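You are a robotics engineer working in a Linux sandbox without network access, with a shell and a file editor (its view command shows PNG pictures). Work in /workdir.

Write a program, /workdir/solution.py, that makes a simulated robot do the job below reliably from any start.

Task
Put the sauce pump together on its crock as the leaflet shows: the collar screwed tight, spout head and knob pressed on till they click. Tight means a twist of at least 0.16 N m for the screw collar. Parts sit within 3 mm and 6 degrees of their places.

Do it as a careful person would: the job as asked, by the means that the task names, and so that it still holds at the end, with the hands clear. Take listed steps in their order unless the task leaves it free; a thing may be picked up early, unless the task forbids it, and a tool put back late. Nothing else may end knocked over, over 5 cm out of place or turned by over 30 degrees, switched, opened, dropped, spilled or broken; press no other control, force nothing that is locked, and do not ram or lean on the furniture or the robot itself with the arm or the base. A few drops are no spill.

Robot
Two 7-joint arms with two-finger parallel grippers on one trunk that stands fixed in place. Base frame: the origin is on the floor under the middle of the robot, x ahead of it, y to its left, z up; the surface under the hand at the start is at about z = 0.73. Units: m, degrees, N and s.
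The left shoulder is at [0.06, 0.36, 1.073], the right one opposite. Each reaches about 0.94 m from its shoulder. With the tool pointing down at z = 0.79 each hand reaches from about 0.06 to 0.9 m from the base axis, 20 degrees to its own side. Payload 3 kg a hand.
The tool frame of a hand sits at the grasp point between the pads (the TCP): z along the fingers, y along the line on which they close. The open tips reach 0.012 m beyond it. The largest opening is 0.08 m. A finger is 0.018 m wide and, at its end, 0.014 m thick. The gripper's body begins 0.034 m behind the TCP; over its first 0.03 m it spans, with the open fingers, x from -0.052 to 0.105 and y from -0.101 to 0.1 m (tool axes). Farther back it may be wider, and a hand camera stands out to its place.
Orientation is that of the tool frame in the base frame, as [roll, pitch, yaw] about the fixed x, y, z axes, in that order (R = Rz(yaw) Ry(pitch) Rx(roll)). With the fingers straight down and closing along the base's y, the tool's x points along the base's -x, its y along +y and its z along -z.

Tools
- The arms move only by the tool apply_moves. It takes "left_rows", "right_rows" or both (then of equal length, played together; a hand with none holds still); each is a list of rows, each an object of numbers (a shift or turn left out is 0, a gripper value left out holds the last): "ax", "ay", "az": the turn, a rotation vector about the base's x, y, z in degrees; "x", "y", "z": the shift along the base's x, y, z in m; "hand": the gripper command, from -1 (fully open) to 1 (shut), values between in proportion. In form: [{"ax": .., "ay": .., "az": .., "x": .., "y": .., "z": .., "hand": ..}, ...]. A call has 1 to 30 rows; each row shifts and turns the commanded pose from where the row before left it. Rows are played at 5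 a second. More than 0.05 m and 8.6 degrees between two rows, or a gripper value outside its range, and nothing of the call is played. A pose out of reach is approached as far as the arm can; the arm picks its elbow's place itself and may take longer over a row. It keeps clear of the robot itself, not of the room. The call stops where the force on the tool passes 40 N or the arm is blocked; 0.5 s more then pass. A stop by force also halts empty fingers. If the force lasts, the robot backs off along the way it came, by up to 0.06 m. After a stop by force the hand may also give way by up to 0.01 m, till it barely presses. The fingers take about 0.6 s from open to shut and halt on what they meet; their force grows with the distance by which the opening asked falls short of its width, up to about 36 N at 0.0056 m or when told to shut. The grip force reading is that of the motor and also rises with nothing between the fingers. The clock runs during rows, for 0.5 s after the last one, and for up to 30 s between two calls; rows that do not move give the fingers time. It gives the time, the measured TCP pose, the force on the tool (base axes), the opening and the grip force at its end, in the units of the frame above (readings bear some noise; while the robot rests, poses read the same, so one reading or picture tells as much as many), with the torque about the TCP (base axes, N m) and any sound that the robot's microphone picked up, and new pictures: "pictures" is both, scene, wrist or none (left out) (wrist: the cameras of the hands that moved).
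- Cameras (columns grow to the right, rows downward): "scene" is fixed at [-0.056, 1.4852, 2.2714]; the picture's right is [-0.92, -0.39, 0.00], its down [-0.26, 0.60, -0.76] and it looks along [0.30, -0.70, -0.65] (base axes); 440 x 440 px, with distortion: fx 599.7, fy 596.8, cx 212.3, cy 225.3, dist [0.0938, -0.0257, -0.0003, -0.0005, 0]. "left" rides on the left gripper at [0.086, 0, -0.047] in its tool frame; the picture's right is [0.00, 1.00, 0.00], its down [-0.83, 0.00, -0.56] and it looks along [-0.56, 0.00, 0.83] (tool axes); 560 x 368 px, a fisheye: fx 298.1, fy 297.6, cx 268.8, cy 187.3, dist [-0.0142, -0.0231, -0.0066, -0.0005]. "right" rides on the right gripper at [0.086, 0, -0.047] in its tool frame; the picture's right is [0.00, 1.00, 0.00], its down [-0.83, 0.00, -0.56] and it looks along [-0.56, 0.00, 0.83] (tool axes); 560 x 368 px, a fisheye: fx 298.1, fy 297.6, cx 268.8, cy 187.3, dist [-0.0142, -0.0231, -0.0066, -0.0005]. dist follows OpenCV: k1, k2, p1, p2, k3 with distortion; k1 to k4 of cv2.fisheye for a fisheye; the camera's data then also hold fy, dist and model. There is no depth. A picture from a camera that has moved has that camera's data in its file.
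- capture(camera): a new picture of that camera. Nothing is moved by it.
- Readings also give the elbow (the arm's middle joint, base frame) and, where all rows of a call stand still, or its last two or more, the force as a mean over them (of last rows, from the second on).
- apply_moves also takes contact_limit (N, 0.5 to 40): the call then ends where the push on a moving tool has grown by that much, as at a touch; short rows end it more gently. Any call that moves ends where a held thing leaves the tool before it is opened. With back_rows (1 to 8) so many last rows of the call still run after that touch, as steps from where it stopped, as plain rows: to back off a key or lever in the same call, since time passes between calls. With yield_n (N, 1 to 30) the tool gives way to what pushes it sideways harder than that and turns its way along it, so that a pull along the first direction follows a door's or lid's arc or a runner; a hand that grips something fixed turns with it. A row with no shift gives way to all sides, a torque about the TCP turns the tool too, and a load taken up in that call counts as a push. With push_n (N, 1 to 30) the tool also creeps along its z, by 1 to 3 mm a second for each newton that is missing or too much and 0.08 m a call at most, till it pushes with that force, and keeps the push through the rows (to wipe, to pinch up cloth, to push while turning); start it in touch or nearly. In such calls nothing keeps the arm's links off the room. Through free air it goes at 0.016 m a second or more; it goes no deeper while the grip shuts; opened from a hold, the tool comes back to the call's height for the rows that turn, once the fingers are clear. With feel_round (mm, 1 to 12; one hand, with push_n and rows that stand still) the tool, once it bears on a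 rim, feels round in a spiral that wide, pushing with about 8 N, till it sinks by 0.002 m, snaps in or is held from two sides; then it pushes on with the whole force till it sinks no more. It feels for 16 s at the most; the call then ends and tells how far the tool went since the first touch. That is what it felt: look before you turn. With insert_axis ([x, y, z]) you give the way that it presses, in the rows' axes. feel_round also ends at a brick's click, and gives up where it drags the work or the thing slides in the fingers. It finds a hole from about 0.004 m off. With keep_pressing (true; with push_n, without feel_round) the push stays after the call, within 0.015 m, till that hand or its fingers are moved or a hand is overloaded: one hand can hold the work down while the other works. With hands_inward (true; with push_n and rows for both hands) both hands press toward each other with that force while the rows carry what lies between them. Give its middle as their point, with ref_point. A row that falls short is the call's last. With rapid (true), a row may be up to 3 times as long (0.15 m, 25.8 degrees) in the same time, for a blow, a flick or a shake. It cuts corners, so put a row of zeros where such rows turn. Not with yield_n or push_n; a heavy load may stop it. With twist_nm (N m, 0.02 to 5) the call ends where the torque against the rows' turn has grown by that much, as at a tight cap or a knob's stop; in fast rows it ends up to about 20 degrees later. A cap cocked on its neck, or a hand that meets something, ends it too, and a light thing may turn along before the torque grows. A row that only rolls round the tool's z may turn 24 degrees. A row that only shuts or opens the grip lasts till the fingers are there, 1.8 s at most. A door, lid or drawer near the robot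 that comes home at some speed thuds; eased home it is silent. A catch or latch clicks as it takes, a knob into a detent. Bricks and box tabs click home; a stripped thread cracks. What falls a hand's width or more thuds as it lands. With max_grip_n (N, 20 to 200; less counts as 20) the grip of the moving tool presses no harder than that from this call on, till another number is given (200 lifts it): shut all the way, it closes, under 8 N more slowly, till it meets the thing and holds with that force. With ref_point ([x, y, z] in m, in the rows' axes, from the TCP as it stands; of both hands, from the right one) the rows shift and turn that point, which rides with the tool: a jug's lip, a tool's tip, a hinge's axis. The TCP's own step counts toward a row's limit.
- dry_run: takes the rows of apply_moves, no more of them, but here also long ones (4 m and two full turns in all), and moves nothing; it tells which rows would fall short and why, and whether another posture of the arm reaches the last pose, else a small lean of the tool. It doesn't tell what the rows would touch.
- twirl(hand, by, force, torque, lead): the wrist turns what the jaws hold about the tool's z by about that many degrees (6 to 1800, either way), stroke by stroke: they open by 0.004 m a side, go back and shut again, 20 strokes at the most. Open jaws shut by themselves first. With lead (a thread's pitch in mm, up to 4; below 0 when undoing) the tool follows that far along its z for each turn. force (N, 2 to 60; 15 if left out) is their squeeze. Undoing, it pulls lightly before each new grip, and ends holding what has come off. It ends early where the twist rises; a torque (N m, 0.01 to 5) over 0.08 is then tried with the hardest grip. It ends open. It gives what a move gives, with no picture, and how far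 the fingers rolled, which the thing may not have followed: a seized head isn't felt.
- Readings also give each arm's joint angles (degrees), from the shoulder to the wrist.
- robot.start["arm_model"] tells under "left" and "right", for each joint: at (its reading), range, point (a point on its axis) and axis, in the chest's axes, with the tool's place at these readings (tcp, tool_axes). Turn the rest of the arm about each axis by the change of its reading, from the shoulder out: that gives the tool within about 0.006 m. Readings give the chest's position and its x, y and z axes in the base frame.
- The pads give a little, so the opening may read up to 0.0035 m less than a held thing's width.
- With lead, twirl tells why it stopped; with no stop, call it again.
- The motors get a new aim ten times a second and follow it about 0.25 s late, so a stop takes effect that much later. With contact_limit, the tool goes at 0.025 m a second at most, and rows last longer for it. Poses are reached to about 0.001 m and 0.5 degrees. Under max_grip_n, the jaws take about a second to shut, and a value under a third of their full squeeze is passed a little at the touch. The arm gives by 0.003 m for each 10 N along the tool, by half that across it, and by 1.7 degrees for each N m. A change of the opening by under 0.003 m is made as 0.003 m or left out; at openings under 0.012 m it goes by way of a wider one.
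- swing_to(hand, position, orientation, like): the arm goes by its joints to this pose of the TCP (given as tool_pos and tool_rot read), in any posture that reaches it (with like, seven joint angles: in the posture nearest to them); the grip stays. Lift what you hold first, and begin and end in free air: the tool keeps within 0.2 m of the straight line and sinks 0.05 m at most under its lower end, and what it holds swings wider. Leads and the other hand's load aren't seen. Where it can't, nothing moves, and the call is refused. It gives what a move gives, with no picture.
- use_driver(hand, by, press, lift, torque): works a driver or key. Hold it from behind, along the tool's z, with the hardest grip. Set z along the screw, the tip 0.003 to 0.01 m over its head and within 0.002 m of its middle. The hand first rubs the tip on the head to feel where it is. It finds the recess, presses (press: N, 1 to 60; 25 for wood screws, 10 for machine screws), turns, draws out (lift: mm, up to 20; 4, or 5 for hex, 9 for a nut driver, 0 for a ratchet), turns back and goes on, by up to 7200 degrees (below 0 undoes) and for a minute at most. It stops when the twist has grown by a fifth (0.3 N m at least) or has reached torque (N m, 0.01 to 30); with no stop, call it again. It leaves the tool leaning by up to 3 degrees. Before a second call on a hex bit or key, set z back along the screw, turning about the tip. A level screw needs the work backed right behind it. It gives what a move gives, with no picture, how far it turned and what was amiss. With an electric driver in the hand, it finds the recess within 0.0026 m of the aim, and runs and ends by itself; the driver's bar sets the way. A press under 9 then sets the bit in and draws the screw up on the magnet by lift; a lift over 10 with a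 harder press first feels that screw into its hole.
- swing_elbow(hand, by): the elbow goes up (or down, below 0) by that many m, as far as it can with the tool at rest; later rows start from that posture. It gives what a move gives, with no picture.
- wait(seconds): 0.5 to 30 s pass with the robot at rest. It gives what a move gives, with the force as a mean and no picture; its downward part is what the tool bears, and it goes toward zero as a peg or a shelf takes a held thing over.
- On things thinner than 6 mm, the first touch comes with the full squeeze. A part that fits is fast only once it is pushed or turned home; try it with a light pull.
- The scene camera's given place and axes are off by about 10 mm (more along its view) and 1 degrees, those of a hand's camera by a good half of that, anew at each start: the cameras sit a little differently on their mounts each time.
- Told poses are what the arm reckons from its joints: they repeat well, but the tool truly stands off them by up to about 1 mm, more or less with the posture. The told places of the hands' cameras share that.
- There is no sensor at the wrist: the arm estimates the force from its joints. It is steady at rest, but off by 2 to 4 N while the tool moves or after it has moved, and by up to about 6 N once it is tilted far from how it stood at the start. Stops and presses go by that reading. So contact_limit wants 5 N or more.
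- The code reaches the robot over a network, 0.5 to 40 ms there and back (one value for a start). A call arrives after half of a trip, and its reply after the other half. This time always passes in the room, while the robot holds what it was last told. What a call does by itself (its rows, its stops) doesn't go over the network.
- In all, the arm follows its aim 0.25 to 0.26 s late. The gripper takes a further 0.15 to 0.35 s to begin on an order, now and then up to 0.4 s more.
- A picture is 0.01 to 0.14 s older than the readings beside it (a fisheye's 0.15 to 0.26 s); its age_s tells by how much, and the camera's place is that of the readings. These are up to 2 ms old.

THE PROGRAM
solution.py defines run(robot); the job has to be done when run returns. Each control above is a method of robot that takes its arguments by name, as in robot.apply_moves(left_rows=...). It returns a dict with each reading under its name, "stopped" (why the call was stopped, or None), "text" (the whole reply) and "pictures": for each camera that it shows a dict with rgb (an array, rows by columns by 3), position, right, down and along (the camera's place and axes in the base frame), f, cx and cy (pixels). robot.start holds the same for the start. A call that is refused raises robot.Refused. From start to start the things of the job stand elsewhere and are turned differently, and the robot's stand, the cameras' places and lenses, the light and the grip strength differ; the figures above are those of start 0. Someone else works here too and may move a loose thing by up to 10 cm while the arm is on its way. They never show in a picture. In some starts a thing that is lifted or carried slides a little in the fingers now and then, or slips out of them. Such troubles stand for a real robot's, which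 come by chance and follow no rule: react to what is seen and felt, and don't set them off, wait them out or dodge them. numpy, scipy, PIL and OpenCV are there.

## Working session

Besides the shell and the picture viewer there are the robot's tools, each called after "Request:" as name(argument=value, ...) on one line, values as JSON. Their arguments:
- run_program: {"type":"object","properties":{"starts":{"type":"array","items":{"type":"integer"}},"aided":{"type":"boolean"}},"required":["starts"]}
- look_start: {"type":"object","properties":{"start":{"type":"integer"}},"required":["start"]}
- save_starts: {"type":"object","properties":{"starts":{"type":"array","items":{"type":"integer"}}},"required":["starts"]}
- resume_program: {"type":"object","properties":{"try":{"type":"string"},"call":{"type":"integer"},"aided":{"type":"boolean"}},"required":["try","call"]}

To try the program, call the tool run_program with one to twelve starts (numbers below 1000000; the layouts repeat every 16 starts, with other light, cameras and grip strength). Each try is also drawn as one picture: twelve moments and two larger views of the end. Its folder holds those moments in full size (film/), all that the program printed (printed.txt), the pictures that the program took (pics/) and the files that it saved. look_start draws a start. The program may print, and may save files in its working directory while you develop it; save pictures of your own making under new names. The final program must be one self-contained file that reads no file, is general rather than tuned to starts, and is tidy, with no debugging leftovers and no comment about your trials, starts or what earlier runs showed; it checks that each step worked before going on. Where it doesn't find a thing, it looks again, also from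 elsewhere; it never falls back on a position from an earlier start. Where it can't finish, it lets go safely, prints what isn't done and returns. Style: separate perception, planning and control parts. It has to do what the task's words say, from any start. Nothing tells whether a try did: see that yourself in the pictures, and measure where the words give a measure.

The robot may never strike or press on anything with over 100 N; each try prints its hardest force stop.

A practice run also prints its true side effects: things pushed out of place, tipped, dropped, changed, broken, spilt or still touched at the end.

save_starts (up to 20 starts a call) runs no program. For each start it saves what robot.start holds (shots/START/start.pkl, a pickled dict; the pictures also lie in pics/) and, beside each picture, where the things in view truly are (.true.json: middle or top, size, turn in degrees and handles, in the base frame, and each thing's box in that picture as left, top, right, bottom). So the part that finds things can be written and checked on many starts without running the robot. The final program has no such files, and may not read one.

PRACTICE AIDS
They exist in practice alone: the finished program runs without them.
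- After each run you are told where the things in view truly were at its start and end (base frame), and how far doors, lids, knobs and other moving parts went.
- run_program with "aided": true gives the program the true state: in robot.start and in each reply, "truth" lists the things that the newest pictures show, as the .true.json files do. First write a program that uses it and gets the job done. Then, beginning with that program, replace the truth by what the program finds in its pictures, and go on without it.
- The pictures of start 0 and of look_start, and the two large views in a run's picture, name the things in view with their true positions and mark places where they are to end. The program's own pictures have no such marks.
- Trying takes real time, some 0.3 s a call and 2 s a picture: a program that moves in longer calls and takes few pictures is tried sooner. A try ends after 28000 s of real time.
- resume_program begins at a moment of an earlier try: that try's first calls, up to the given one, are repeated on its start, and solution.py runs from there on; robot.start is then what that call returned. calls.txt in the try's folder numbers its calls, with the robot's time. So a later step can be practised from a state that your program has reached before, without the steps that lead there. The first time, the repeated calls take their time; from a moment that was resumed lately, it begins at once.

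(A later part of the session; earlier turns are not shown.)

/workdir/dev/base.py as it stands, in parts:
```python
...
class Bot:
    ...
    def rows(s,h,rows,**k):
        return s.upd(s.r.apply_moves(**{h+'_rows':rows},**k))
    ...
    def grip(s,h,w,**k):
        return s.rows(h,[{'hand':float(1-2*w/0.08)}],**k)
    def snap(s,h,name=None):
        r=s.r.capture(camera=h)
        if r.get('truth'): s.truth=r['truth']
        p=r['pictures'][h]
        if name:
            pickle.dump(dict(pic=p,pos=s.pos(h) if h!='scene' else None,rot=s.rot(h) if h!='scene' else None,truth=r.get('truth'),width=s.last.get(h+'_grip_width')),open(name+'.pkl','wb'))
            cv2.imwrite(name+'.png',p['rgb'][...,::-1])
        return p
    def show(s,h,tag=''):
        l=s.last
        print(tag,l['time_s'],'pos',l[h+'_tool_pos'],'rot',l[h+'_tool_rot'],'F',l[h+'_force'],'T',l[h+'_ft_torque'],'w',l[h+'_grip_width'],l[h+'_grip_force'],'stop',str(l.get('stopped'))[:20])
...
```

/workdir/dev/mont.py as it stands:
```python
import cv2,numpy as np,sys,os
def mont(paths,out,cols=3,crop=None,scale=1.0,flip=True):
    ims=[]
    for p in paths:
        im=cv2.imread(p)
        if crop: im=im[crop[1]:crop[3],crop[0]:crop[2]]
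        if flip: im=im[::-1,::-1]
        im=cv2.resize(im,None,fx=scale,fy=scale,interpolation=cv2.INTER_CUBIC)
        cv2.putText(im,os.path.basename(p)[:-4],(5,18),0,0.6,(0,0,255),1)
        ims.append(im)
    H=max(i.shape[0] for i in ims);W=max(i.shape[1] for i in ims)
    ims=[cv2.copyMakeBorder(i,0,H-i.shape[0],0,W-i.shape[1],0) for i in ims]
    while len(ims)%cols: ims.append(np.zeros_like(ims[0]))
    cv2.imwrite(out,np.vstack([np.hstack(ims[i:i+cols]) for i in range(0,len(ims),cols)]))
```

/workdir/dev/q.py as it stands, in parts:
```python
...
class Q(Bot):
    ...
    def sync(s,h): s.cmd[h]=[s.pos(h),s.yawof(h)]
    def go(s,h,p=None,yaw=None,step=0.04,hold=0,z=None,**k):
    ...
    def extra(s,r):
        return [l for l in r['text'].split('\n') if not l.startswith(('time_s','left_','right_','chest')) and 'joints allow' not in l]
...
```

```bash
cd /workdir; grep -v yaws runs/010*/printed.txt | cut -c1-140 | head -32; tail -n 1 runs/010*/calls.txt;  python3 -c "
import sys,glob; sys.path.insert(0,'dev')
from mont import *
f=sorted(glob.glob('runs/010_start13/pics/*_left.png'))
mont([f[1],f[15],f[-1]],'view/a.png',3,(110,120,430,368),2)
"
```

```text
regrip 247.3 pos [0.5991, 0.1271, 0.886] rot [179.8, 0.2, -110.3] F [-0.7, -1.5, 0.5] T [0.18, 0.01, 0.02] w 0.0488 44.2 stop None
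push 15 249.1 pos [0.5992, 0.127, 0.886] rot [179.8, 0.2, -110.3] F [-5.7, 1.1, 14.9] T [0.23, 0.18, 0.03] w 0.0488 43.4 stop None
[] 250.4 pos [0.5991, 0.1268, 0.8857] rot [179.8, 0.3, -126.0] F [-7.3, 1.1, 16.6] T [0.13, -0.09, -0.03] w 0.0488 43.4 stop None
[] 251.8 pos [0.5992, 0.1268, 0.8856] rot [180.0, 0.5, -141.8] F [-5.4, -2.9, 15.9] T [0.38, -0.06, -0.02] w 0.0488 43.8 stop None
[] 253.4 pos [0.5992, 0.1267, 0.8854] rot [-180.0, 0.6, -158.0] F [-4.2, 0.3, 13.8] T [0.14, -0.09, -0.01] w 0.0488 43.8 stop None
[] 254.7 pos [0.5993, 0.1266, 0.8852] rot [180.0, 0.7, -173.8] F [-4.6, -2.1, 14.9] T [0.25, -0.08, 0.05] w 0.0486 43.5 stop None
[] 256.1 pos [0.5994, 0.1267, 0.8848] rot [179.9, 0.7, 170.1] F [-5.2, -0.4, 15.2] T [0.13, -0.01, -0.01] w 0.0486 43.6 stop None
[] 257.6 pos [0.5995, 0.1264, 0.8844] rot [179.7, 0.6, 154.0] F [-3.5, -1.0, 13.4] T [0.27, 0.05, -0.06] w 0.0486 42.2 stop None
[] 259.0 pos [0.5995, 0.1262, 0.8843] rot [179.7, 0.7, 138.0] F [-5.6, -1.4, 14.9] T [0.15, -0.01, -0.01] w 0.0484 42.4 stop None
[] 260.4 pos [0.5994, 0.1261, 0.8841] rot [179.6, 0.6, 121.9] F [-6.3, -2.8, 14.5] T [0.19, 0.04, -0.06] w 0.0484 42.6 stop None
[] 261.7 pos [0.5993, 0.1261, 0.8839] rot [179.7, 0.5, 106.0] F [-6.6, -3.3, 15.8] T [0.18, -0.07, 0.09] w 0.0484 42.7 stop None
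[] 263.1 pos [0.5992, 0.126, 0.8838] rot [179.7, 0.4, 89.8] F [-5.0, -2.9, 15.3] T [0.26, 0.13, 0.04] w 0.0484 42.7 stop None
[] 264.5 pos [0.599, 0.1261, 0.8838] rot [179.6, 0.4, 74.1] F [-6.5, -3.7, 17.6] T [0.36, -0.07, -0.01] w 0.0484 42.5 stop None
[] 265.8 pos [0.5989, 0.1261, 0.8836] rot [179.7, 0.3, 58.0] F [-5.5, -3.2, 15.3] T [0.16, 0.04, -0.03] w 0.0484 42.0 stop None
regrip 275.8 pos [0.5978, 0.1272, 0.8836] rot [-179.8, 0.2, -110.2] F [-1.1, -1.0, 7.9] T [0.12, -0.15, -0.08] w 0.0495 43.9 stop None
push 15 277.6 pos [0.5979, 0.1272, 0.8836] rot [-179.9, 0.1, -110.2] F [-3.7, 0.2, 14.3] T [0.14, -0.07, -0.09] w 0.0495 43.9 stop None
[] 278.9 pos [0.5978, 0.1271, 0.8835] rot [-179.9, 0.6, -126.0] F [-2.6, -0.7, 15.3] T [0.3, 0.13, -0.12] w 0.0495 44.3 stop None
[] 280.3 pos [0.5978, 0.1272, 0.8834] rot [-179.9, 0.4, -142.0] F [-1.7, -0.6, 14.1] T [0.23, 0.02, 0.17] w 0.0495 44.1 stop None
[] 281.6 pos [0.5978, 0.1271, 0.8833] rot [180.0, 0.6, -157.9] F [-1.7, 0.8, 15.6] T [0.01, 0.06, 0.17] w 0.0495 44.0 stop None
[] 283.0 pos [0.5978, 0.1272, 0.8832] rot [179.9, 0.7, -173.4] F [-4.0, -0.5, 17.0] T [0.09, -0.03, 0.1] w 0.0495 43.0 stop None
[] 284.4 pos [0.5978, 0.1273, 0.8832] rot [179.9, 0.7, 170.2] F [-1.7, -0.2, 17.4] T [0.22, -0.07, 0.19] w 0.0495 43.8 stop None
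[] 285.7 pos [0.5978, 0.1273, 0.8832] rot [179.8, 0.8, 154.4] F [-3.9, 0.3, 16.4] T [0.0, -0.18, 0.15] w 0.0493 43.6 stop None
[] 287.2 pos [0.5979, 0.1274, 0.8832] rot [179.7, 0.8, 138.2] F [-3.0, 1.9, 15.3] T [-0.04, -0.23, 0.16] w 0.0493 43.7 stop None
[] 288.6 pos [0.598, 0.1273, 0.8832] rot [179.6, 0.6, 122.6] F [-4.8, 0.3, 15.5] T [0.09, -0.39, 0.11] w 0.0493 43.7 stop None
[] 289.9 pos [0.598, 0.1273, 0.8832] rot [179.5, 0.4, 106.3] F [-2.4, 0.1, 14.6] T [0.09, -0.03, 0.15] w 0.0493 43.7 stop None
[] 291.3 pos [0.5981, 0.1273, 0.8832] rot [179.6, 0.3, 90.5] F [-2.9, -2.0, 14.3] T [0.3, -0.11, 0.16] w 0.0493 43.5 stop None
[] 292.7 pos [0.5982, 0.1272, 0.8832] rot [179.6, 0.2, 74.4] F [-3.0, 0.8, 14.7] T [-0.02, -0.11, 0.12] w 0.0493 42.9 stop None
[] 294.0 pos [0.5982, 0.1273, 0.8832] rot [179.5, 0.4, 58.4] F [-3.5, -0.7, 14.8] T [0.22, -0.15, 0.12] w 0.0493 42.8 stop None
regrip 304.0 pos [0.598, 0.1269, 0.8835] rot [-179.9, 0.2, -109.9] F [0.4, -1.3, 9.0] T [0.12, -0.02, -0.03] w 0.0495 44.4 stop None
push 15 305.8 pos [0.598, 0.1269, 0.8835] rot [-179.9, 0.2, -109.9] F [-2.2, -0.5, 15.5] T [0.13, 0.06, -0.02] w 0.0495 43.8 stop None
[] 307.1 pos [0.5979, 0.1268, 0.8834] rot [-179.9, 0.5, -125.7] F [-1.8, 0.2, 16.1] T [0.27, 0.09, 0.16] w 0.0495 44.1 stop None
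[] 308.5 pos [0.5978, 0.1269, 0.8833] rot [-179.9, 0.7, -141.8] F [-2.1, 2.2, 15.9] T [0.15, -0.12, 0.04] w 0.0495 44.0 stop None
286 318.1 s capture
```

View /workdir/view/a.png

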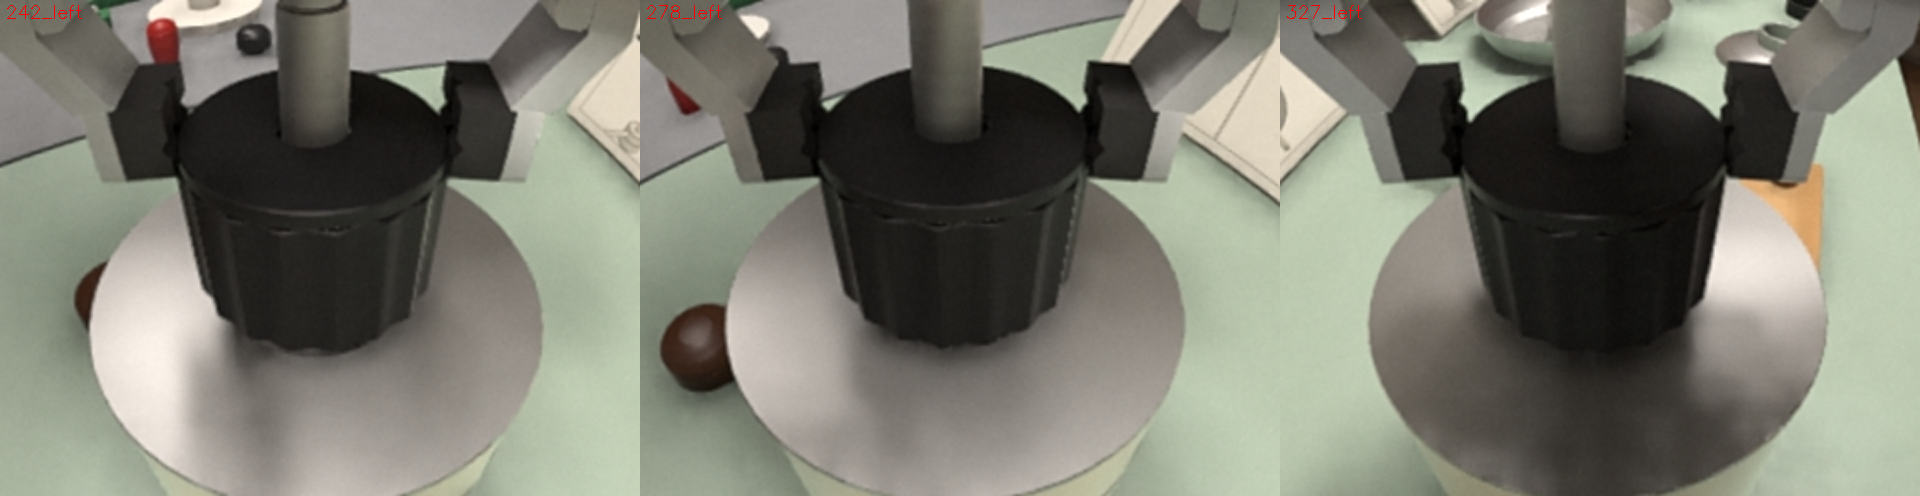

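```bash
cd /workdir; ls; ls dev runs; cat dev/base.py; cat dev/q.py
```

```text
dev
pics
runs
shots
solution.py
start0
view
dev:
base.py
cam.py
e1.py
e2.py
e3.py
e4.py
e5.py
e6.py
e7.py
e8.py
e9.py
handov.py
meas.py
mont.py
q.py
sheet.py
table.py

runs:
002_start0
003_start0
004_start13
005_start13
006_start13
007_start13
008_start13
009_start13
010_start13
import numpy as np, cv2, pickle, time
from scipy.spatial.transform import Rotation as Rot
def Rz(d): return Rot.from_euler('z',d,degrees=True).as_matrix()
def Ry(d): return Rot.from_euler('y',d,degrees=True).as_matrix()
def Rx(d): return Rot.from_euler('x',d,degrees=True).as_matrix()
DOWN=np.diag([-1.,1.,-1.])
CAMP=np.array([0.086,0,-0.047])
class Bot:
    def __init__(s,robot):
        s.r=robot; s.last=robot.start; s.n=0; s.truth=robot.start.get('truth')
    def pos(s,h): return np.array(s.last[h+'_tool_pos'])
    def rot(s,h): return Rot.from_euler('xyz',s.last[h+'_tool_rot'],degrees=True).as_matrix()
    def upd(s,r):
        s.last={**s.last,**r}
        if r.get('truth'): s.truth=r['truth']
        return r
    def rows(s,h,rows,**k):
        return s.upd(s.r.apply_moves(**{h+'_rows':rows},**k))
    def move(s,h,p=None,R=None,step=0.04,astep=8,hand=None,hold=0,**k):
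        p0=s.pos(h);R0=s.rot(h)
        d=np.zeros(3) if p is None else np.array(p)-p0
        w=np.zeros(3) if R is None else Rot.from_matrix(R@R0.T).as_rotvec(degrees=True)
        n=max(1,int(np.ceil(max(np.linalg.norm(d)/step,np.linalg.norm(w)/astep))))
        row=dict(x=d[0]/n,y=d[1]/n,z=d[2]/n,ax=w[0]/n,ay=w[1]/n,az=w[2]/n)
        row={a:float(b) for a,b in row.items()}
        if hand is not None: row['hand']=hand
        rows=[dict(row) for _ in range(n)]+[{'x':0.0} for _ in range(hold)]
        for i in range(0,len(rows),30):
            r=s.rows(h,rows[i:i+30],**k)
            if r['stopped']: print('STOP',r['stopped']); break
        return r
    def grip(s,h,w,**k):
        return s.rows(h,[{'hand':float(1-2*w/0.08)}],**k)
    def snap(s,h,name=None):
        r=s.r.capture(camera=h)
        if r.get('truth'): s.truth=r['truth']
        p=r['pictures'][h]
        if name:
            pickle.dump(dict(pic=p,pos=s.pos(h) if h!='scene' else None,rot=s.rot(h) if h!='scene' else None,truth=r.get('truth'),width=s.last.get(h+'_grip_width')),open(name+'.pkl','wb'))
            cv2.imwrite(name+'.png',p['rgb'][...,::-1])
        return p
    def show(s,h,tag=''):
        l=s.last
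        print(tag,l['time_s'],'pos',l[h+'_tool_pos'],'rot',l[h+'_tool_rot'],'F',l[h+'_force'],'T',l[h+'_ft_torque'],'w',l[h+'_grip_width'],l[h+'_grip_force'],'stop',str(l.get('stopped'))[:20])
    def cam_to(s,h,c,R,**k):
        return s.move(h,np.array(c)-R@CAMP,R,**k)
SH={'left':np.array([0.06,0.36,1.073]),'right':np.array([0.06,-0.36,1.073])}
def boxpts(x,y,z,s=0.01):
    g=[np.linspace(a,b,max(2,int(np.ceil((b-a)/s))+1)) for a,b in (x,y,z)]
    return np.stack(np.meshgrid(*g),-1).reshape(-1,3)
def handpts(w):
    return np.vstack([boxpts((-.022,.022),(-.102,.102),(-.06,-.034)),boxpts((.07,.112),(-.016,.016),(-.07,-.034)),boxpts((-.056,-.03),(-.018,.018),(-.07,-.04)),
      boxpts((-.009,.009),(w/2,w/2+.015),(-.01,.012)),boxpts((-.009,.009),(-w/2-.015,-w/2),(-.01,.012)),
      boxpts((-.011,.011),(w/2,w/2+.027),(-.034,-.015)),boxpts((-.011,.011),(-w/2-.027,-w/2),(-.034,-.015))])
class Q(Bot):
    def __init__(s,robot):
        super().__init__(robot)
        s.cmd={h:[s.pos(h),s.yawof(h)] for h in SH}; s.T={}; s.merge()
    def yawof(s,h):
        R=s.rot(h)@DOWN.T; y=np.degrees(np.arctan2(R[1,0],R[0,0])); p=s.pos(h)-SH[h]; az=np.degrees(np.arctan2(p[1],p[0]))
        q7=s.last[h+'_joint angles'][6]; e=az+q7 if h=='left' else az-q7
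        return y+360*round((e-y)/360)
    def merge(s):
        for t in s.truth: s.T[t['name']]=t
    def sync(s,h): s.cmd[h]=[s.pos(h),s.yawof(h)]
    def go(s,h,p=None,yaw=None,step=0.04,hold=0,z=None,**k):
        p0,y0=s.cmd[h]; p=p0.copy() if p is None else np.array(p,float); yaw=y0 if yaw is None else yaw
        if z is not None: p=np.array([p[0],p[1],z])
        d=p-p0; n=max(1,int(np.ceil(max(np.linalg.norm(d)/step,abs(yaw-y0)/8))))
        rows=[dict(x=float(d[0]/n),y=float(d[1]/n),z=float(d[2]/n),az=float((yaw-y0)/n)) for _ in range(n)]+[{'x':0}]*hold
        s.cmd[h]=[p,yaw]
        for i in range(0,len(rows),30):
            r=s.rows(h,rows[i:i+30],**k)
            ex=s.extra(r)
            if r['stopped'] or ex: print('   >>',[e[:70] for e in ex])
            if r['stopped'] or any('reach' in e for e in ex): s.sync(h); break
        return r
    def extra(s,r):
        return [l for l in r['text'].split('\n') if not l.startswith(('time_s','left_','right_','chest')) and 'joints allow' not in l]
    def clear(s,p,yaw,w,skip):
        P=handpts(w)@(Rz(yaw)@DOWN).T+p; c=1
        for n,t in s.T.items():
            if n in skip or n=='leaflet': continue
            r=max(t['size'][:2])/2; d=np.hypot(*(P[:,:2]-t['centre'][:2]).T)-r
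            c=min(c,np.maximum(d,P[:,2]-t['foot_top_z'][1]).min())
        return c
    def hub(s,n):
        t=s.T[n]; c=np.array(t['centre'][:2])
        if n=='spout head': a=np.radians(t['yaw']-90); c=c-0.0325*np.array([np.cos(a),np.sin(a)])
        return c
    def pick(s,h,n,z,w,zup,yaws=None,grip=None):
        c=s.hub(n); p=np.r_[c,z]; az=np.degrees(np.arctan2(*(p-SH[h])[1::-1]))
        yaws=np.arange(-90,91,10)+az if yaws is None else yaws
        cl=[min(s.clear(p,y,w,[n]),0.015)-abs(y-az)*1e-5 for y in yaws]; yaw=yaws[int(np.argmax(cl))]
        print('PICK',n,h,'yaw',yaw,'clear',max(cl))
        s.go(h,z=max(s.cmd[h][0][2],0.96)); s.grip(h,w); s.go(h,p,yaw,z=0.96); s.go(h,p,z=z+0.04); s.snap(h,n.split()[-1]+'_pre')
        s.go(h,p,step=0.01); s.show(h)
        s.rows(h,[{'hand':1}],max_grip_n=grip or 200); s.show(h,'gripped')
        s.go(h,z=z+0.02,step=0.01); s.go(h,z=zup,hold=1); s.show(h,'lifted'); s.snap(h,n.split()[-1]+'_held')
        del s.T[n]
    def tell(s,h,name,tag):
        s.snap(h,tag)
        for t in s.truth:
            if t['name'] in name: print('    TRUE',t['name'],t['centre'],t['yaw'],t['tilt'],t['foot_top_z'])
    def park(s,h):
        s.go(h,z=max(1.0,s.cmd[h][0][2])); s.go(h,[0.40,0.45 if h=='left' else -0.45,1.05],0)
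    def lower(s,h,z,lim=8,step=0.003):
        r=s.go(h,z=z,step=step,contact_limit=lim); s.show(h,'lowered'); return r
```

```bash
cd /workdir; cat dev/e9.py; echo ------; cat dev/cam.py; echo -----; cat dev/meas.py; echo ----; cat dev/mont.py; tail -30 runs/010*/printed.txt; tail -5 runs/010*/calls.txt
```

```text
def run(robot):
    b=Q(robot); h='left'; N=['screw collar','crock lid','sauce crock']
    def tell(tag):
        b.snap(h); t={t['name']:t for t in b.truth}
        y=[t[n]['yaw'] for n in N]; print('    ',tag,'yaws',y,'rel',(y[0]-y[1]+180)%360-180,t['sauce crock']['centre'],t['screw collar']['foot_top_z']); return y
    C=b.hub('sauce crock') if 'sauce crock' in b.T else [0.598,0.127]
    l0=-20; n=0
    for k in range(5):
        b.go(h,[0.5985,0.127,0.90],yaw=70); b.go(h,z=0.8865,step=0.005); b.rows(h,[{'hand':1}]); b.show(h,'regrip'); tell('')
        f=15
        r=b.rows(h,[{'x':0}]*6,push_n=f,keep_pressing=True); b.show(h,f'push {f}')
        for i in range(12):
            r=b.rows(h,[{'az':-4}]*4,push_n=f,keep_pressing=True); b.show(h,str(b.extra(r))); y=tell(f)
            if abs(y[1]-l0)>3: n+=1
            if n>=2: return
        b.grip(h,0.065); b.sync(h); b.go(h,z=0.90)
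------
import numpy as np, cv2, pickle
class Cam:
    def __init__(s,p):
        s.c=np.array(p['position'],float); s.R=np.array([p['right'],p['down'],p['along']],float)
        u,_,vt=np.linalg.svd(s.R); s.R=u@vt
        s.f=np.array([p['f'],p['fy']]); s.pp=np.array([p['cx'],p['cy']]); s.k=np.array(p['dist']); s.rgb=p['rgb']
    def proj(s,P):
        q=(np.asarray(P,float)-s.c)@s.R.T
        r=np.hypot(q[...,0],q[...,1])+1e-12; t=np.arctan2(r,q[...,2]); t2=t*t; k=s.k
        td=t*(1+t2*(k[0]+t2*(k[1]+t2*(k[2]+t2*k[3]))))
        return q[...,:2]*(td/r)[...,None]*s.f+s.pp
-----
import sys; sys.path.insert(0,'dev')
from cam import *
from scipy.spatial.transform import Rotation as Rot
from scipy.optimize import least_squares
from scipy.ndimage import map_coordinates
def blocked(tubes,eye,pts,eps=0.0004):
    d=eye-pts; L=np.linalg.norm(d,axis=1); d=d/L[:,None]
    out=np.zeros(len(pts),bool)
    a=d[:,0]**2+d[:,1]**2+1e-12; b=pts[:,0]*d[:,0]+pts[:,1]*d[:,1]; c0=pts[:,0]**2+pts[:,1]**2
    dz=np.where(abs(d[:,2])<1e-9,1e-9,d[:,2])
    for ri,ro,z0,z1 in tubes:
        ta,tb=(z0+eps-pts[:,2])/dz,(z1-eps-pts[:,2])/dz
        lo=np.maximum(np.minimum(ta,tb),0); hi=np.minimum(np.maximum(ta,tb),L)
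        D=b*b-a*(c0-(ro-eps)**2); s=np.sqrt(np.maximum(D,0))
        lo=np.maximum(lo,(-b-s)/a); hi=np.minimum(hi,(-b+s)/a)
        hit=(D>0)&(hi>lo)
        if ri>0:
            r2=lambda t:c0+2*b*t+a*t*t
            hit&=np.maximum(r2(lo),r2(hi))>(ri+eps)**2
        out|=hit
    return out
def mk(p,pose_p,pose_R,he):
    c=Cam(p); dR=Rot.from_rotvec(he[3:]).as_matrix()
    c.c=c.c+pose_R@he[:3]; c.R=c.R@(pose_R@dR@pose_R.T).T
    return c
def edges(img,uv,n,rng):
    t=np.arange(-rng,rng+.01,0.25)
    P=uv[:,None]+t[None,:,None]*n[:,None]
    def S(P): return cv2.remap(img,P[...,0].astype('f4'),P[...,1].astype('f4'),cv2.INTER_CUBIC,borderMode=cv2.BORDER_REPLICATE)
    g=np.linalg.norm(S(P+.6*n[:,None])-S(P-.6*n[:,None]),axis=2)
    i=np.clip(g.argmax(1),1,len(t)-2); k=np.arange(len(uv))
    a,b,c=g[k,i-1],g[k,i],g[k,i+1]
    off=t[i]+0.25*np.clip((a-c)/(2*(a-2*b+c)-1e-9),-1,1)
    return off,b*(b>=a)*(b>=c)
M={ # rings name:(r,z) ; tubes
 'collar':dict(xy=(0.624,0.195),rings=[(.0245,.035),(.007,.035),(.0248,0)],tubes=[(0,.0245,0,.035)],fix={0:'z',1:'z',2:'z'}),
 'lid':dict(xy=(0.763,0.222),rings=[(.054,.009),(.0205,.028),(.0175,.028),(.0205,.009)],tubes=[(.0175,.054,.007,.009),(.0175,.0205,.009,.028)],fix={1:'z'}),
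 'knob':dict(xy=(0.764,0.104),rings=[(.02,.014),(.02,0)],tubes=[(0,.02,0,.014),(0,.012,0,.02)],fix={1:'z'}),
 'head':dict(xy=(0.5695,0.0505),rings=[(.017,.026),(.017,0),(.0045,.035),(.0045,.026)],tubes=[(0,.017,0,.026),(0,.0045,.026,.035)],fix={1:'z'}),
 'crock':dict(xy=(0.723,-0.07),rings=[(.053,.105),(.047,.105),(.053,0.0),(.047,.006)],tubes=[(.047,.053,0,.105),(0,.053,0,.006)],fix={}),
}
views={'collar0':['collar'],'collar1':['collar'],'collar2':['collar','lid','knob'],'lid0':['lid'],'lid1':['lid','knob'],'lid2':['lid'],'knob0':['knob'],'knob1':['knob'],'head0':['head'],'head1':['head'],'head2':['head'],'crock0':['crock'],'crock1':['crock','collar'],'barrel0':['crock','lid','collar','knob'],'barrel1':['collar','knob','head']}
D={v:pickle.load(open(f'runs/003_start0/{v}.pkl','rb')) for v in views}
for v in D: D[v]['img']=np.sqrt(cv2.GaussianBlur(D[v]['pic']['rgb'].astype('f4'),(0,0),0.7)+4)
names=list(M); idx={}; x=[0]*6
for n in names:
    idx[n]=len(x); x+=list(M[n]['xy'])+[q for r in M[n]['rings'] for q in r]
x=np.array(x,float); x0=x.copy()
def pts(x,n,j,ang):
    i=idx[n]; r,z=x[i+2+2*j:i+4+2*j]
    return np.stack([x[i]+r*np.cos(ang),x[i+1]+r*np.sin(ang),0.73+z+0*ang],1)
for it,rng in enumerate((14,12,10,8,6,4,3,2,2,1.5,1.5)):
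    obs=[]
    for v,ns in views.items():
        d=D[v]; c=mk(d['pic'],d['pos'],d['rot'],x[:6])
        for n in ns:
            for j in range(len(M[n]['rings'])):
                if it<4 and j>0: continue
                ang=np.linspace(0,2*np.pi,60,endpoint=False); P=pts(x,n,j,ang); o=np.r_[x[idx[n]:idx[n]+2],0.73]
                P0=pts(np.r_[x[:idx[n]+2],x0[idx[n]+2:]],n,j,ang)
                vis=~blocked(M[n]['tubes'],c.c-o,P0-o)
                uv=c.proj(P); t=c.proj(pts(x,n,j,ang+.01))-uv; t/=np.linalg.norm(t,axis=1)[:,None]; nn=np.stack([t[:,1],-t[:,0]],1)
                off,g=edges(d['img'],uv,nn,rng); ok=vis&(g>0.25)&(uv[:,1]<265)&(uv[:,1]>2)
                if ok.sum(): obs.append((v,n,j,ang[ok],(uv+off[:,None]*nn)[ok],nn[ok]))
    def res(x):
        C={v:mk(D[v]['pic'],D[v]['pos'],D[v]['rot'],x[:6]) for v in views}
        r=[((C[v].proj(pts(x,n,j,a))-q)*nn).sum(1) for v,n,j,a,q,nn in obs]
        w=np.full(len(x),10.); 
        for n in names:
            w[idx[n]+2:idx[n]+2+2*len(M[n]['rings'])]=1e5 if it<6 else 300
            for j in M[n]['fix']: w[idx[n]+3+2*j]=1e6
        return np.concatenate(r+[(x-x0)*w])
    x=least_squares(res,x,loss='cauchy',f_scale=max(0.4,rng/4),x_scale=0.001,max_nfev=15).x
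    print(it,np.median(abs(res(x))),np.round(x[:3]*1000,2),np.round(np.degrees(x[3:6]),2))
for n in names: print(n,np.round(x[idx[n]:idx[n]+2+2*len(M[n]['rings'])]*1000,2))
ims=[]
for v in ['collar0','collar2','lid0','lid2','knob0','knob1','head0','head2','crock0']:
    d=D[v]; c=mk(d['pic'],d['pos'],d['rot'],x[:6]); S=3
    im=cv2.resize(c.rgb[...,::-1],None,fx=S,fy=S,interpolation=cv2.INTER_CUBIC)
    for vv,n,j,a,q,nn in obs:
        if vv==v:
            for u in c.proj(pts(x,n,j,a)): cv2.circle(im,tuple(((u+.5)*S).astype(int)),1,(0,0,255),-1)
    ims.append(im[40*S:260*S,150*S:390*S][::-1,::-1])
cv2.imwrite('view/a.png',np.vstack([np.hstack(ims[i:i+3]) for i in (0,3,6)]))
----
import cv2,numpy as np,sys,os
def mont(paths,out,cols=3,crop=None,scale=1.0,flip=True):
    ims=[]
    for p in paths:
        im=cv2.imread(p)
        if crop: im=im[crop[1]:crop[3],crop[0]:crop[2]]
        if flip: im=im[::-1,::-1]
        im=cv2.resize(im,None,fx=scale,fy=scale,interpolation=cv2.INTER_CUBIC)
        cv2.putText(im,os.path.basename(p)[:-4],(5,18),0,0.6,(0,0,255),1)
        ims.append(im)
    H=max(i.shape[0] for i in ims);W=max(i.shape[1] for i in ims)
    ims=[cv2.copyMakeBorder(i,0,H-i.shape[0],0,W-i.shape[1],0) for i in ims]
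    while len(ims)%cols: ims.append(np.zeros_like(ims[0]))
    cv2.imwrite(out,np.vstack([np.hstack(ims[i:i+cols]) for i in range(0,len(ims),cols)]))
     15 yaws [-141.0, -20.0, 5.0] rel -121.0 [0.599, 0.127, 0.782] [0.844, 0.879]
[] 289.9 pos [0.598, 0.1273, 0.8832] rot [179.5, 0.4, 106.3] F [-2.4, 0.1, 14.6] T [0.09, -0.03, 0.15] w 0.0493 43.7 stop None
     15 yaws [-157.0, -20.0, 5.0] rel -137.0 [0.599, 0.127, 0.782] [0.844, 0.879]
[] 291.3 pos [0.5981, 0.1273, 0.8832] rot [179.6, 0.3, 90.5] F [-2.9, -2.0, 14.3] T [0.3, -0.11, 0.16] w 0.0493 43.5 stop None
     15 yaws [-173.0, -20.0, 5.0] rel -153.0 [0.599, 0.127, 0.782] [0.843, 0.878]
[] 292.7 pos [0.5982, 0.1272, 0.8832] rot [179.6, 0.2, 74.4] F [-3.0, 0.8, 14.7] T [-0.02, -0.11, 0.12] w 0.0493 42.9 stop None
     15 yaws [171.0, -20.0, 5.0] rel -169.0 [0.599, 0.127, 0.782] [0.843, 0.878]
[] 294.0 pos [0.5982, 0.1273, 0.8832] rot [179.5, 0.4, 58.4] F [-3.5, -0.7, 14.8] T [0.22, -0.15, 0.12] w 0.0493 42.8 stop None
     15 yaws [155.0, -20.0, 5.0] rel 175.0 [0.599, 0.127, 0.782] [0.843, 0.878]
regrip 304.0 pos [0.598, 0.1269, 0.8835] rot [-179.9, 0.2, -109.9] F [0.4, -1.3, 9.0] T [0.12, -0.02, -0.03] w 0.0495 44.4 stop None
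      yaws [155.0, -20.0, 5.0] rel 175.0 [0.599, 0.127, 0.782] [0.843, 0.878]
push 15 305.8 pos [0.598, 0.1269, 0.8835] rot [-179.9, 0.2, -109.9] F [-2.2, -0.5, 15.5] T [0.13, 0.06, -0.02] w 0.0495 43.8 stop None
[] 307.1 pos [0.5979, 0.1268, 0.8834] rot [-179.9, 0.5, -125.7] F [-1.8, 0.2, 16.1] T [0.27, 0.09, 0.16] w 0.0495 44.1 stop None
     15 yaws [139.0, -20.0, 5.0] rel 159.0 [0.599, 0.127, 0.782] [0.843, 0.878]
[] 308.5 pos [0.5978, 0.1269, 0.8833] rot [-179.9, 0.7, -141.8] F [-2.1, 2.2, 15.9] T [0.15, -0.12, 0.04] w 0.0495 44.0 stop None
     15 yaws [123.0, -21.0, 5.0] rel 144.0 [0.599, 0.127, 0.782] [0.843, 0.878]
[] 309.8 pos [0.5979, 0.127, 0.8832] rot [-179.9, 0.6, -157.8] F [-2.2, 1.2, 13.8] T [-0.01, -0.19, 0.05] w 0.0495 43.7 stop None
     15 yaws [107.0, -21.0, 5.0] rel 128.0 [0.599, 0.127, 0.782] [0.843, 0.878]
[] 311.2 pos [0.598, 0.1269, 0.8832] rot [-180.0, 0.6, -173.5] F [-4.3, -0.6, 14.2] T [0.21, -0.25, 0.16] w 0.0493 44.0 stop None
     15 yaws [92.0, -21.0, 5.0] rel 113.0 [0.599, 0.127, 0.782] [0.843, 0.878]
[] 312.6 pos [0.5982, 0.1268, 0.8832] rot [179.9, 0.7, 170.4] F [0.4, -0.4, 12.4] T [-0.04, -0.12, 0.1] w 0.0493 43.9 stop None
     15 yaws [75.0, -22.0, 5.0] rel 97.0 [0.599, 0.127, 0.782] [0.842, 0.878]
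[] 313.9 pos [0.5982, 0.1269, 0.8831] rot [179.8, 0.8, 154.5] F [0.6, 0.3, 16.3] T [-0.01, 0.11, 0.23] w 0.0493 44.2 stop None
     15 yaws [60.0, -22.0, 5.0] rel 82.0 [0.599, 0.127, 0.782] [0.842, 0.877]
[] 315.3 pos [0.5984, 0.1271, 0.8832] rot [179.7, 0.8, 138.6] F [-1.9, -1.1, 15.5] T [0.03, -0.12, 0.18] w 0.0493 43.7 stop None
     15 yaws [43.0, -22.0, 4.0] rel 65.0 [0.599, 0.127, 0.782] [0.842, 0.877]
[] 316.7 pos [0.5985, 0.1266, 0.8834] rot [179.6, 0.7, 122.6] F [-1.6, -0.7, 16.4] T [-0.01, -0.08, 0.26] w 0.0493 43.7 stop None
     15 yaws [27.0, -26.0, 4.0] rel 53.0 [0.599, 0.126, 0.782] [0.842, 0.877]
[] 318.0 pos [0.5987, 0.126, 0.8836] rot [179.6, 0.6, 106.4] F [-3.7, -1.2, 17.8] T [-0.02, 0.02, 0.22] w 0.0493 44.3 stop None
     15 yaws [11.0, -35.0, 3.0] rel 46.0 [0.599, 0.126, 0.782] [0.842, 0.877]
282 315.3 s capture
283 316.7 s apply_moves
284 316.7 s capture
285 318.0 s apply_moves
286 318.1 s capture
```

```bash
cd /workdir; cat > dev/e10.py <<'EOF'
def run(robot):
    b=Q(robot); h='left'; N=['screw collar','crock lid','sauce crock']
    def tell(tag):
        b.snap(h); t={t['name']:t for t in b.truth}
        y=[t[n]['yaw'] for n in N]; print('    ',tag,'yaws',y,'rel',(y[0]-y[1]+180)%360-180,t['sauce crock']['centre'],t['screw collar']['foot_top_z']); return y
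    b.grip(h,0.065); b.sync(h); b.go(h,z=0.90)
    b.go(h,[0.5985,0.127,0.90],yaw=70); b.go(h,z=0.8865,step=0.005); b.rows(h,[{'hand':1}]); b.show(h,'regrip'); tell('')
    for f in (10,15,20,25,30):
        r=b.rows(h,[{'x':0}]*6,push_n=f,keep_pressing=True); b.show(h,f'push {f}')
        for i in range(3):
            r=b.rows(h,[{'az':-3}]*4+[{'x':0}]*3,push_n=f,keep_pressing=True); b.show(h,str(b.extra(r))); y=tell(f)
    b.grip(h,0.065); b.sync(h); b.go(h,z=0.96); tell('end')
    print([ (k,v) for k,v in b.truth[0].items()])
    for t in b.truth: print(t)
EOF
cat dev/base.py dev/q.py dev/e10.py > solution.py
```

```text
(no output)
```

Request:
resume_program(try="010_start13", call=286, aided=true)

```text
start 13: the program ran to its end; ended at 367 s after 44 calls; force stops 0; side effects: none; picture: runs/011_start13/film.png
truly, at the start (base frame, m): sauce crock middle [0.598, 0.127, 0.782], turned 6.0 degrees; crock lid middle [0.686, 0.277, 0.744], turned 46.0 degrees; pump barrel middle [0.697, 0.107, 0.794], turned 103.0 degrees; valve ball middle [0.61, -0.098, 0.739], turned 149.0 degrees; pump spring middle [0.613, 0.012, 0.76], turned 21.0 degrees; pump plunger middle [0.754, -0.075, 0.774], turned -152.0 degrees; screw collar middle [0.541, 0.319, 0.747], turned -1.0 degrees; spout head middle [0.73, -0.017, 0.747], turned 85.0 degrees; push knob middle [0.538, 0.238, 0.74], turned 116.0 degrees; crank grip middle [0.6, 0.475, 0.752], turned -90.0 degrees; crank nut middle [0.67, 0.475, 0.741], turned -90.0 degrees; fountain basin middle [0.73, -0.232, 0.745], turned -90.0 degrees; churn crank middle [0.55, 0.585, 0.753], turned -90.0 degrees; large tier middle [0.56, -0.247, 0.743], turned -90.0 degrees; can lid middle [0.65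, 0.58, 0.743], turned -90.0 degrees; small parts board middle [0.55, -0.037, 0.742], turned -90.0 degrees
truly, at the end (base frame, m): sauce crock middle [0.6, 0.131, 0.782], turned -22.0 degrees; crock lid middle [0.601, 0.131, 0.842], turned 168.0 degrees; pump plunger middle [0.601, 0.13, 0.874], turned -85.0 degrees; screw collar middle [0.601, 0.131, 0.859], turned -152.0 degrees; spout head middle [0.73, -0.017, 0.747], turned 85.0 degrees; push knob middle [0.538, 0.238, 0.74], turned 116.0 degrees; small parts board middle [0.55, -0.037, 0.742], turned -90.0 degrees; tier spacer middle [0.54, -0.457, 0.738], turned -90.0 degrees; tier spacer middle [0.54, -0.377, 0.738], turned -90.0 degrees; leaflet middle [0.949, 0.107, 0.863], turned -90.0 degrees; crank grip middle [0.6, 0.475, 0.752], turned -90.0 degrees; large tier middle [0.56, -0.247, 0.743], turned -90.0 degrees; crank nut middle [0.67, 0.475, 0.741], turned -90.0 degrees; fountain base middle [0.69, -0.417, 0.772], turned -90.0 degrees; medium tier middle [0.675, -0.567, 0.743], turned -90.0 degrees; fountain basin middle [0.73, -0.232, 0.745], turned -90.0 degrees
42, 0.877]
     end yaws [-152.0, 168.0, -22.0] rel 40.0 [0.6, 0.131, 0.782] [0.842, 0.877]
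[('name', 'sauce crock'), ('centre', [0.6, 0.131, 0.782]), ('size', [0.106, 0.106, 0.105]), ('yaw', -22.0), ('tilt', 0), ('foot_top_z', [0.73, 0.835])]
{'name': 'sauce crock', 'centre': [0.6, 0.131, 0.782], 'size': [0.106, 0.106, 0.105], 'yaw': -22.0, 'tilt': 0, 'foot_top_z': [0.73, 0.835]}
{'name': 'crock lid', 'centre': [0.601, 0.131, 0.842], 'size': [0.108, 0.108, 0.028], 'yaw': 168.0, 'tilt': 0, 'foot_top_z': [0.828, 0.856]}
{'name': 'pump plunger', 'centre': [0.601, 0.13, 0.874], 'size': [0.026, 0.026, 0.088], 'yaw': -85.0, 'tilt': 0, 'foot_top_z': [0.83, 0.918]}
{'name': 'screw collar', 'centre': [0.601, 0.131, 0.859], 'size': [0.051, 0.051, 0.035], 'yaw': -152.0, 'tilt': 0, 'foot_top_z': [0.842, 0.877]}
{'name': 'spout head', 'centre': [0.73, -0.017, 0.747], 'size': [0.034, 0.099, 0.035], 'yaw': 85.0, 'tilt': 0, 'foot_top_z': [0.73, 0.765]}
{'name': 'push knob', 'centre': [0.538, 0.238, 0.74], 'size': [0.04, 0.04, 0.02], 'yaw': 116.0, 'tilt': 0, 'foot_top_z': [0.73, 0.75]}
{'name': 'small parts board', 'centre': [0.55, -0.037, 0.742], 'size': [0.11, 0.048, 0.024], 'yaw': -90.0, 'tilt': 0, 'foot_top_z': [0.73, 0.754]}
{'name': 'tier spacer', 'centre': [0.54, -0.457, 0.738], 'size': [0.044, 0.044, 0.016], 'yaw': -90.0, 'tilt': 0, 'foot_top_z': [0.73, 0.746]}
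{'name': 'tier spacer', 'centre': [0.54, -0.377, 0.738], 'size': [0.044, 0.044, 0.016], 'yaw': -90.0, 'tilt': 0, 'foot_top_z': [0.73, 0.746]}
{'name': 'leaflet', 'centre': [0.949, 0.107, 0.863], 'size': [0.42, 0.193, 0.265], 'yaw': -90.0, 'tilt': 0, 'foot_top_z': [0.73, 0.995]}
{'name': 'crank grip', 'centre': [0.6, 0.475, 0.752], 'size': [0.025, 0.025, 0.045], 'yaw': -90.0, 'tilt': 0, 'foot_top_z': [0.73, 0.775]}
{'name': 'large tier', 'centre': [0.56, -0.247, 0.743], 'size': [0.11, 0.11, 0.027], 'yaw': -90.0, 'tilt': 0, 'foot_top_z': [0.73, 0.757]}
{'name': 'crank nut', 'centre': [0.67, 0.475, 0.741], 'size': [0.028, 0.028, 0.023], 'yaw': -90.0, 'tilt': 0, 'foot_top_z': [0.73, 0.753]}
{'name': 'fountain base', 'centre': [0.69, -0.417, 0.772], 'size': [0.14, 0.14, 0.084], 'yaw': -90.0, 'tilt': 0, 'foot_top_z': [0.73, 0.814]}
{'name': 'medium tier', 'centre': [0.675, -0.567, 0.743], 'size': [0.088, 0.088, 0.027], 'yaw': -90.0, 'tilt': 0, 'foot_top_z': [0.73, 0.757]}
{'name': 'fountain basin', 'centre': [0.73, -0.232, 0.745], 'size': [0.161, 0.161, 0.03], 'yaw': -90.0, 'tilt': 0, 'foot_top_z': [0.73, 0.76]}
```

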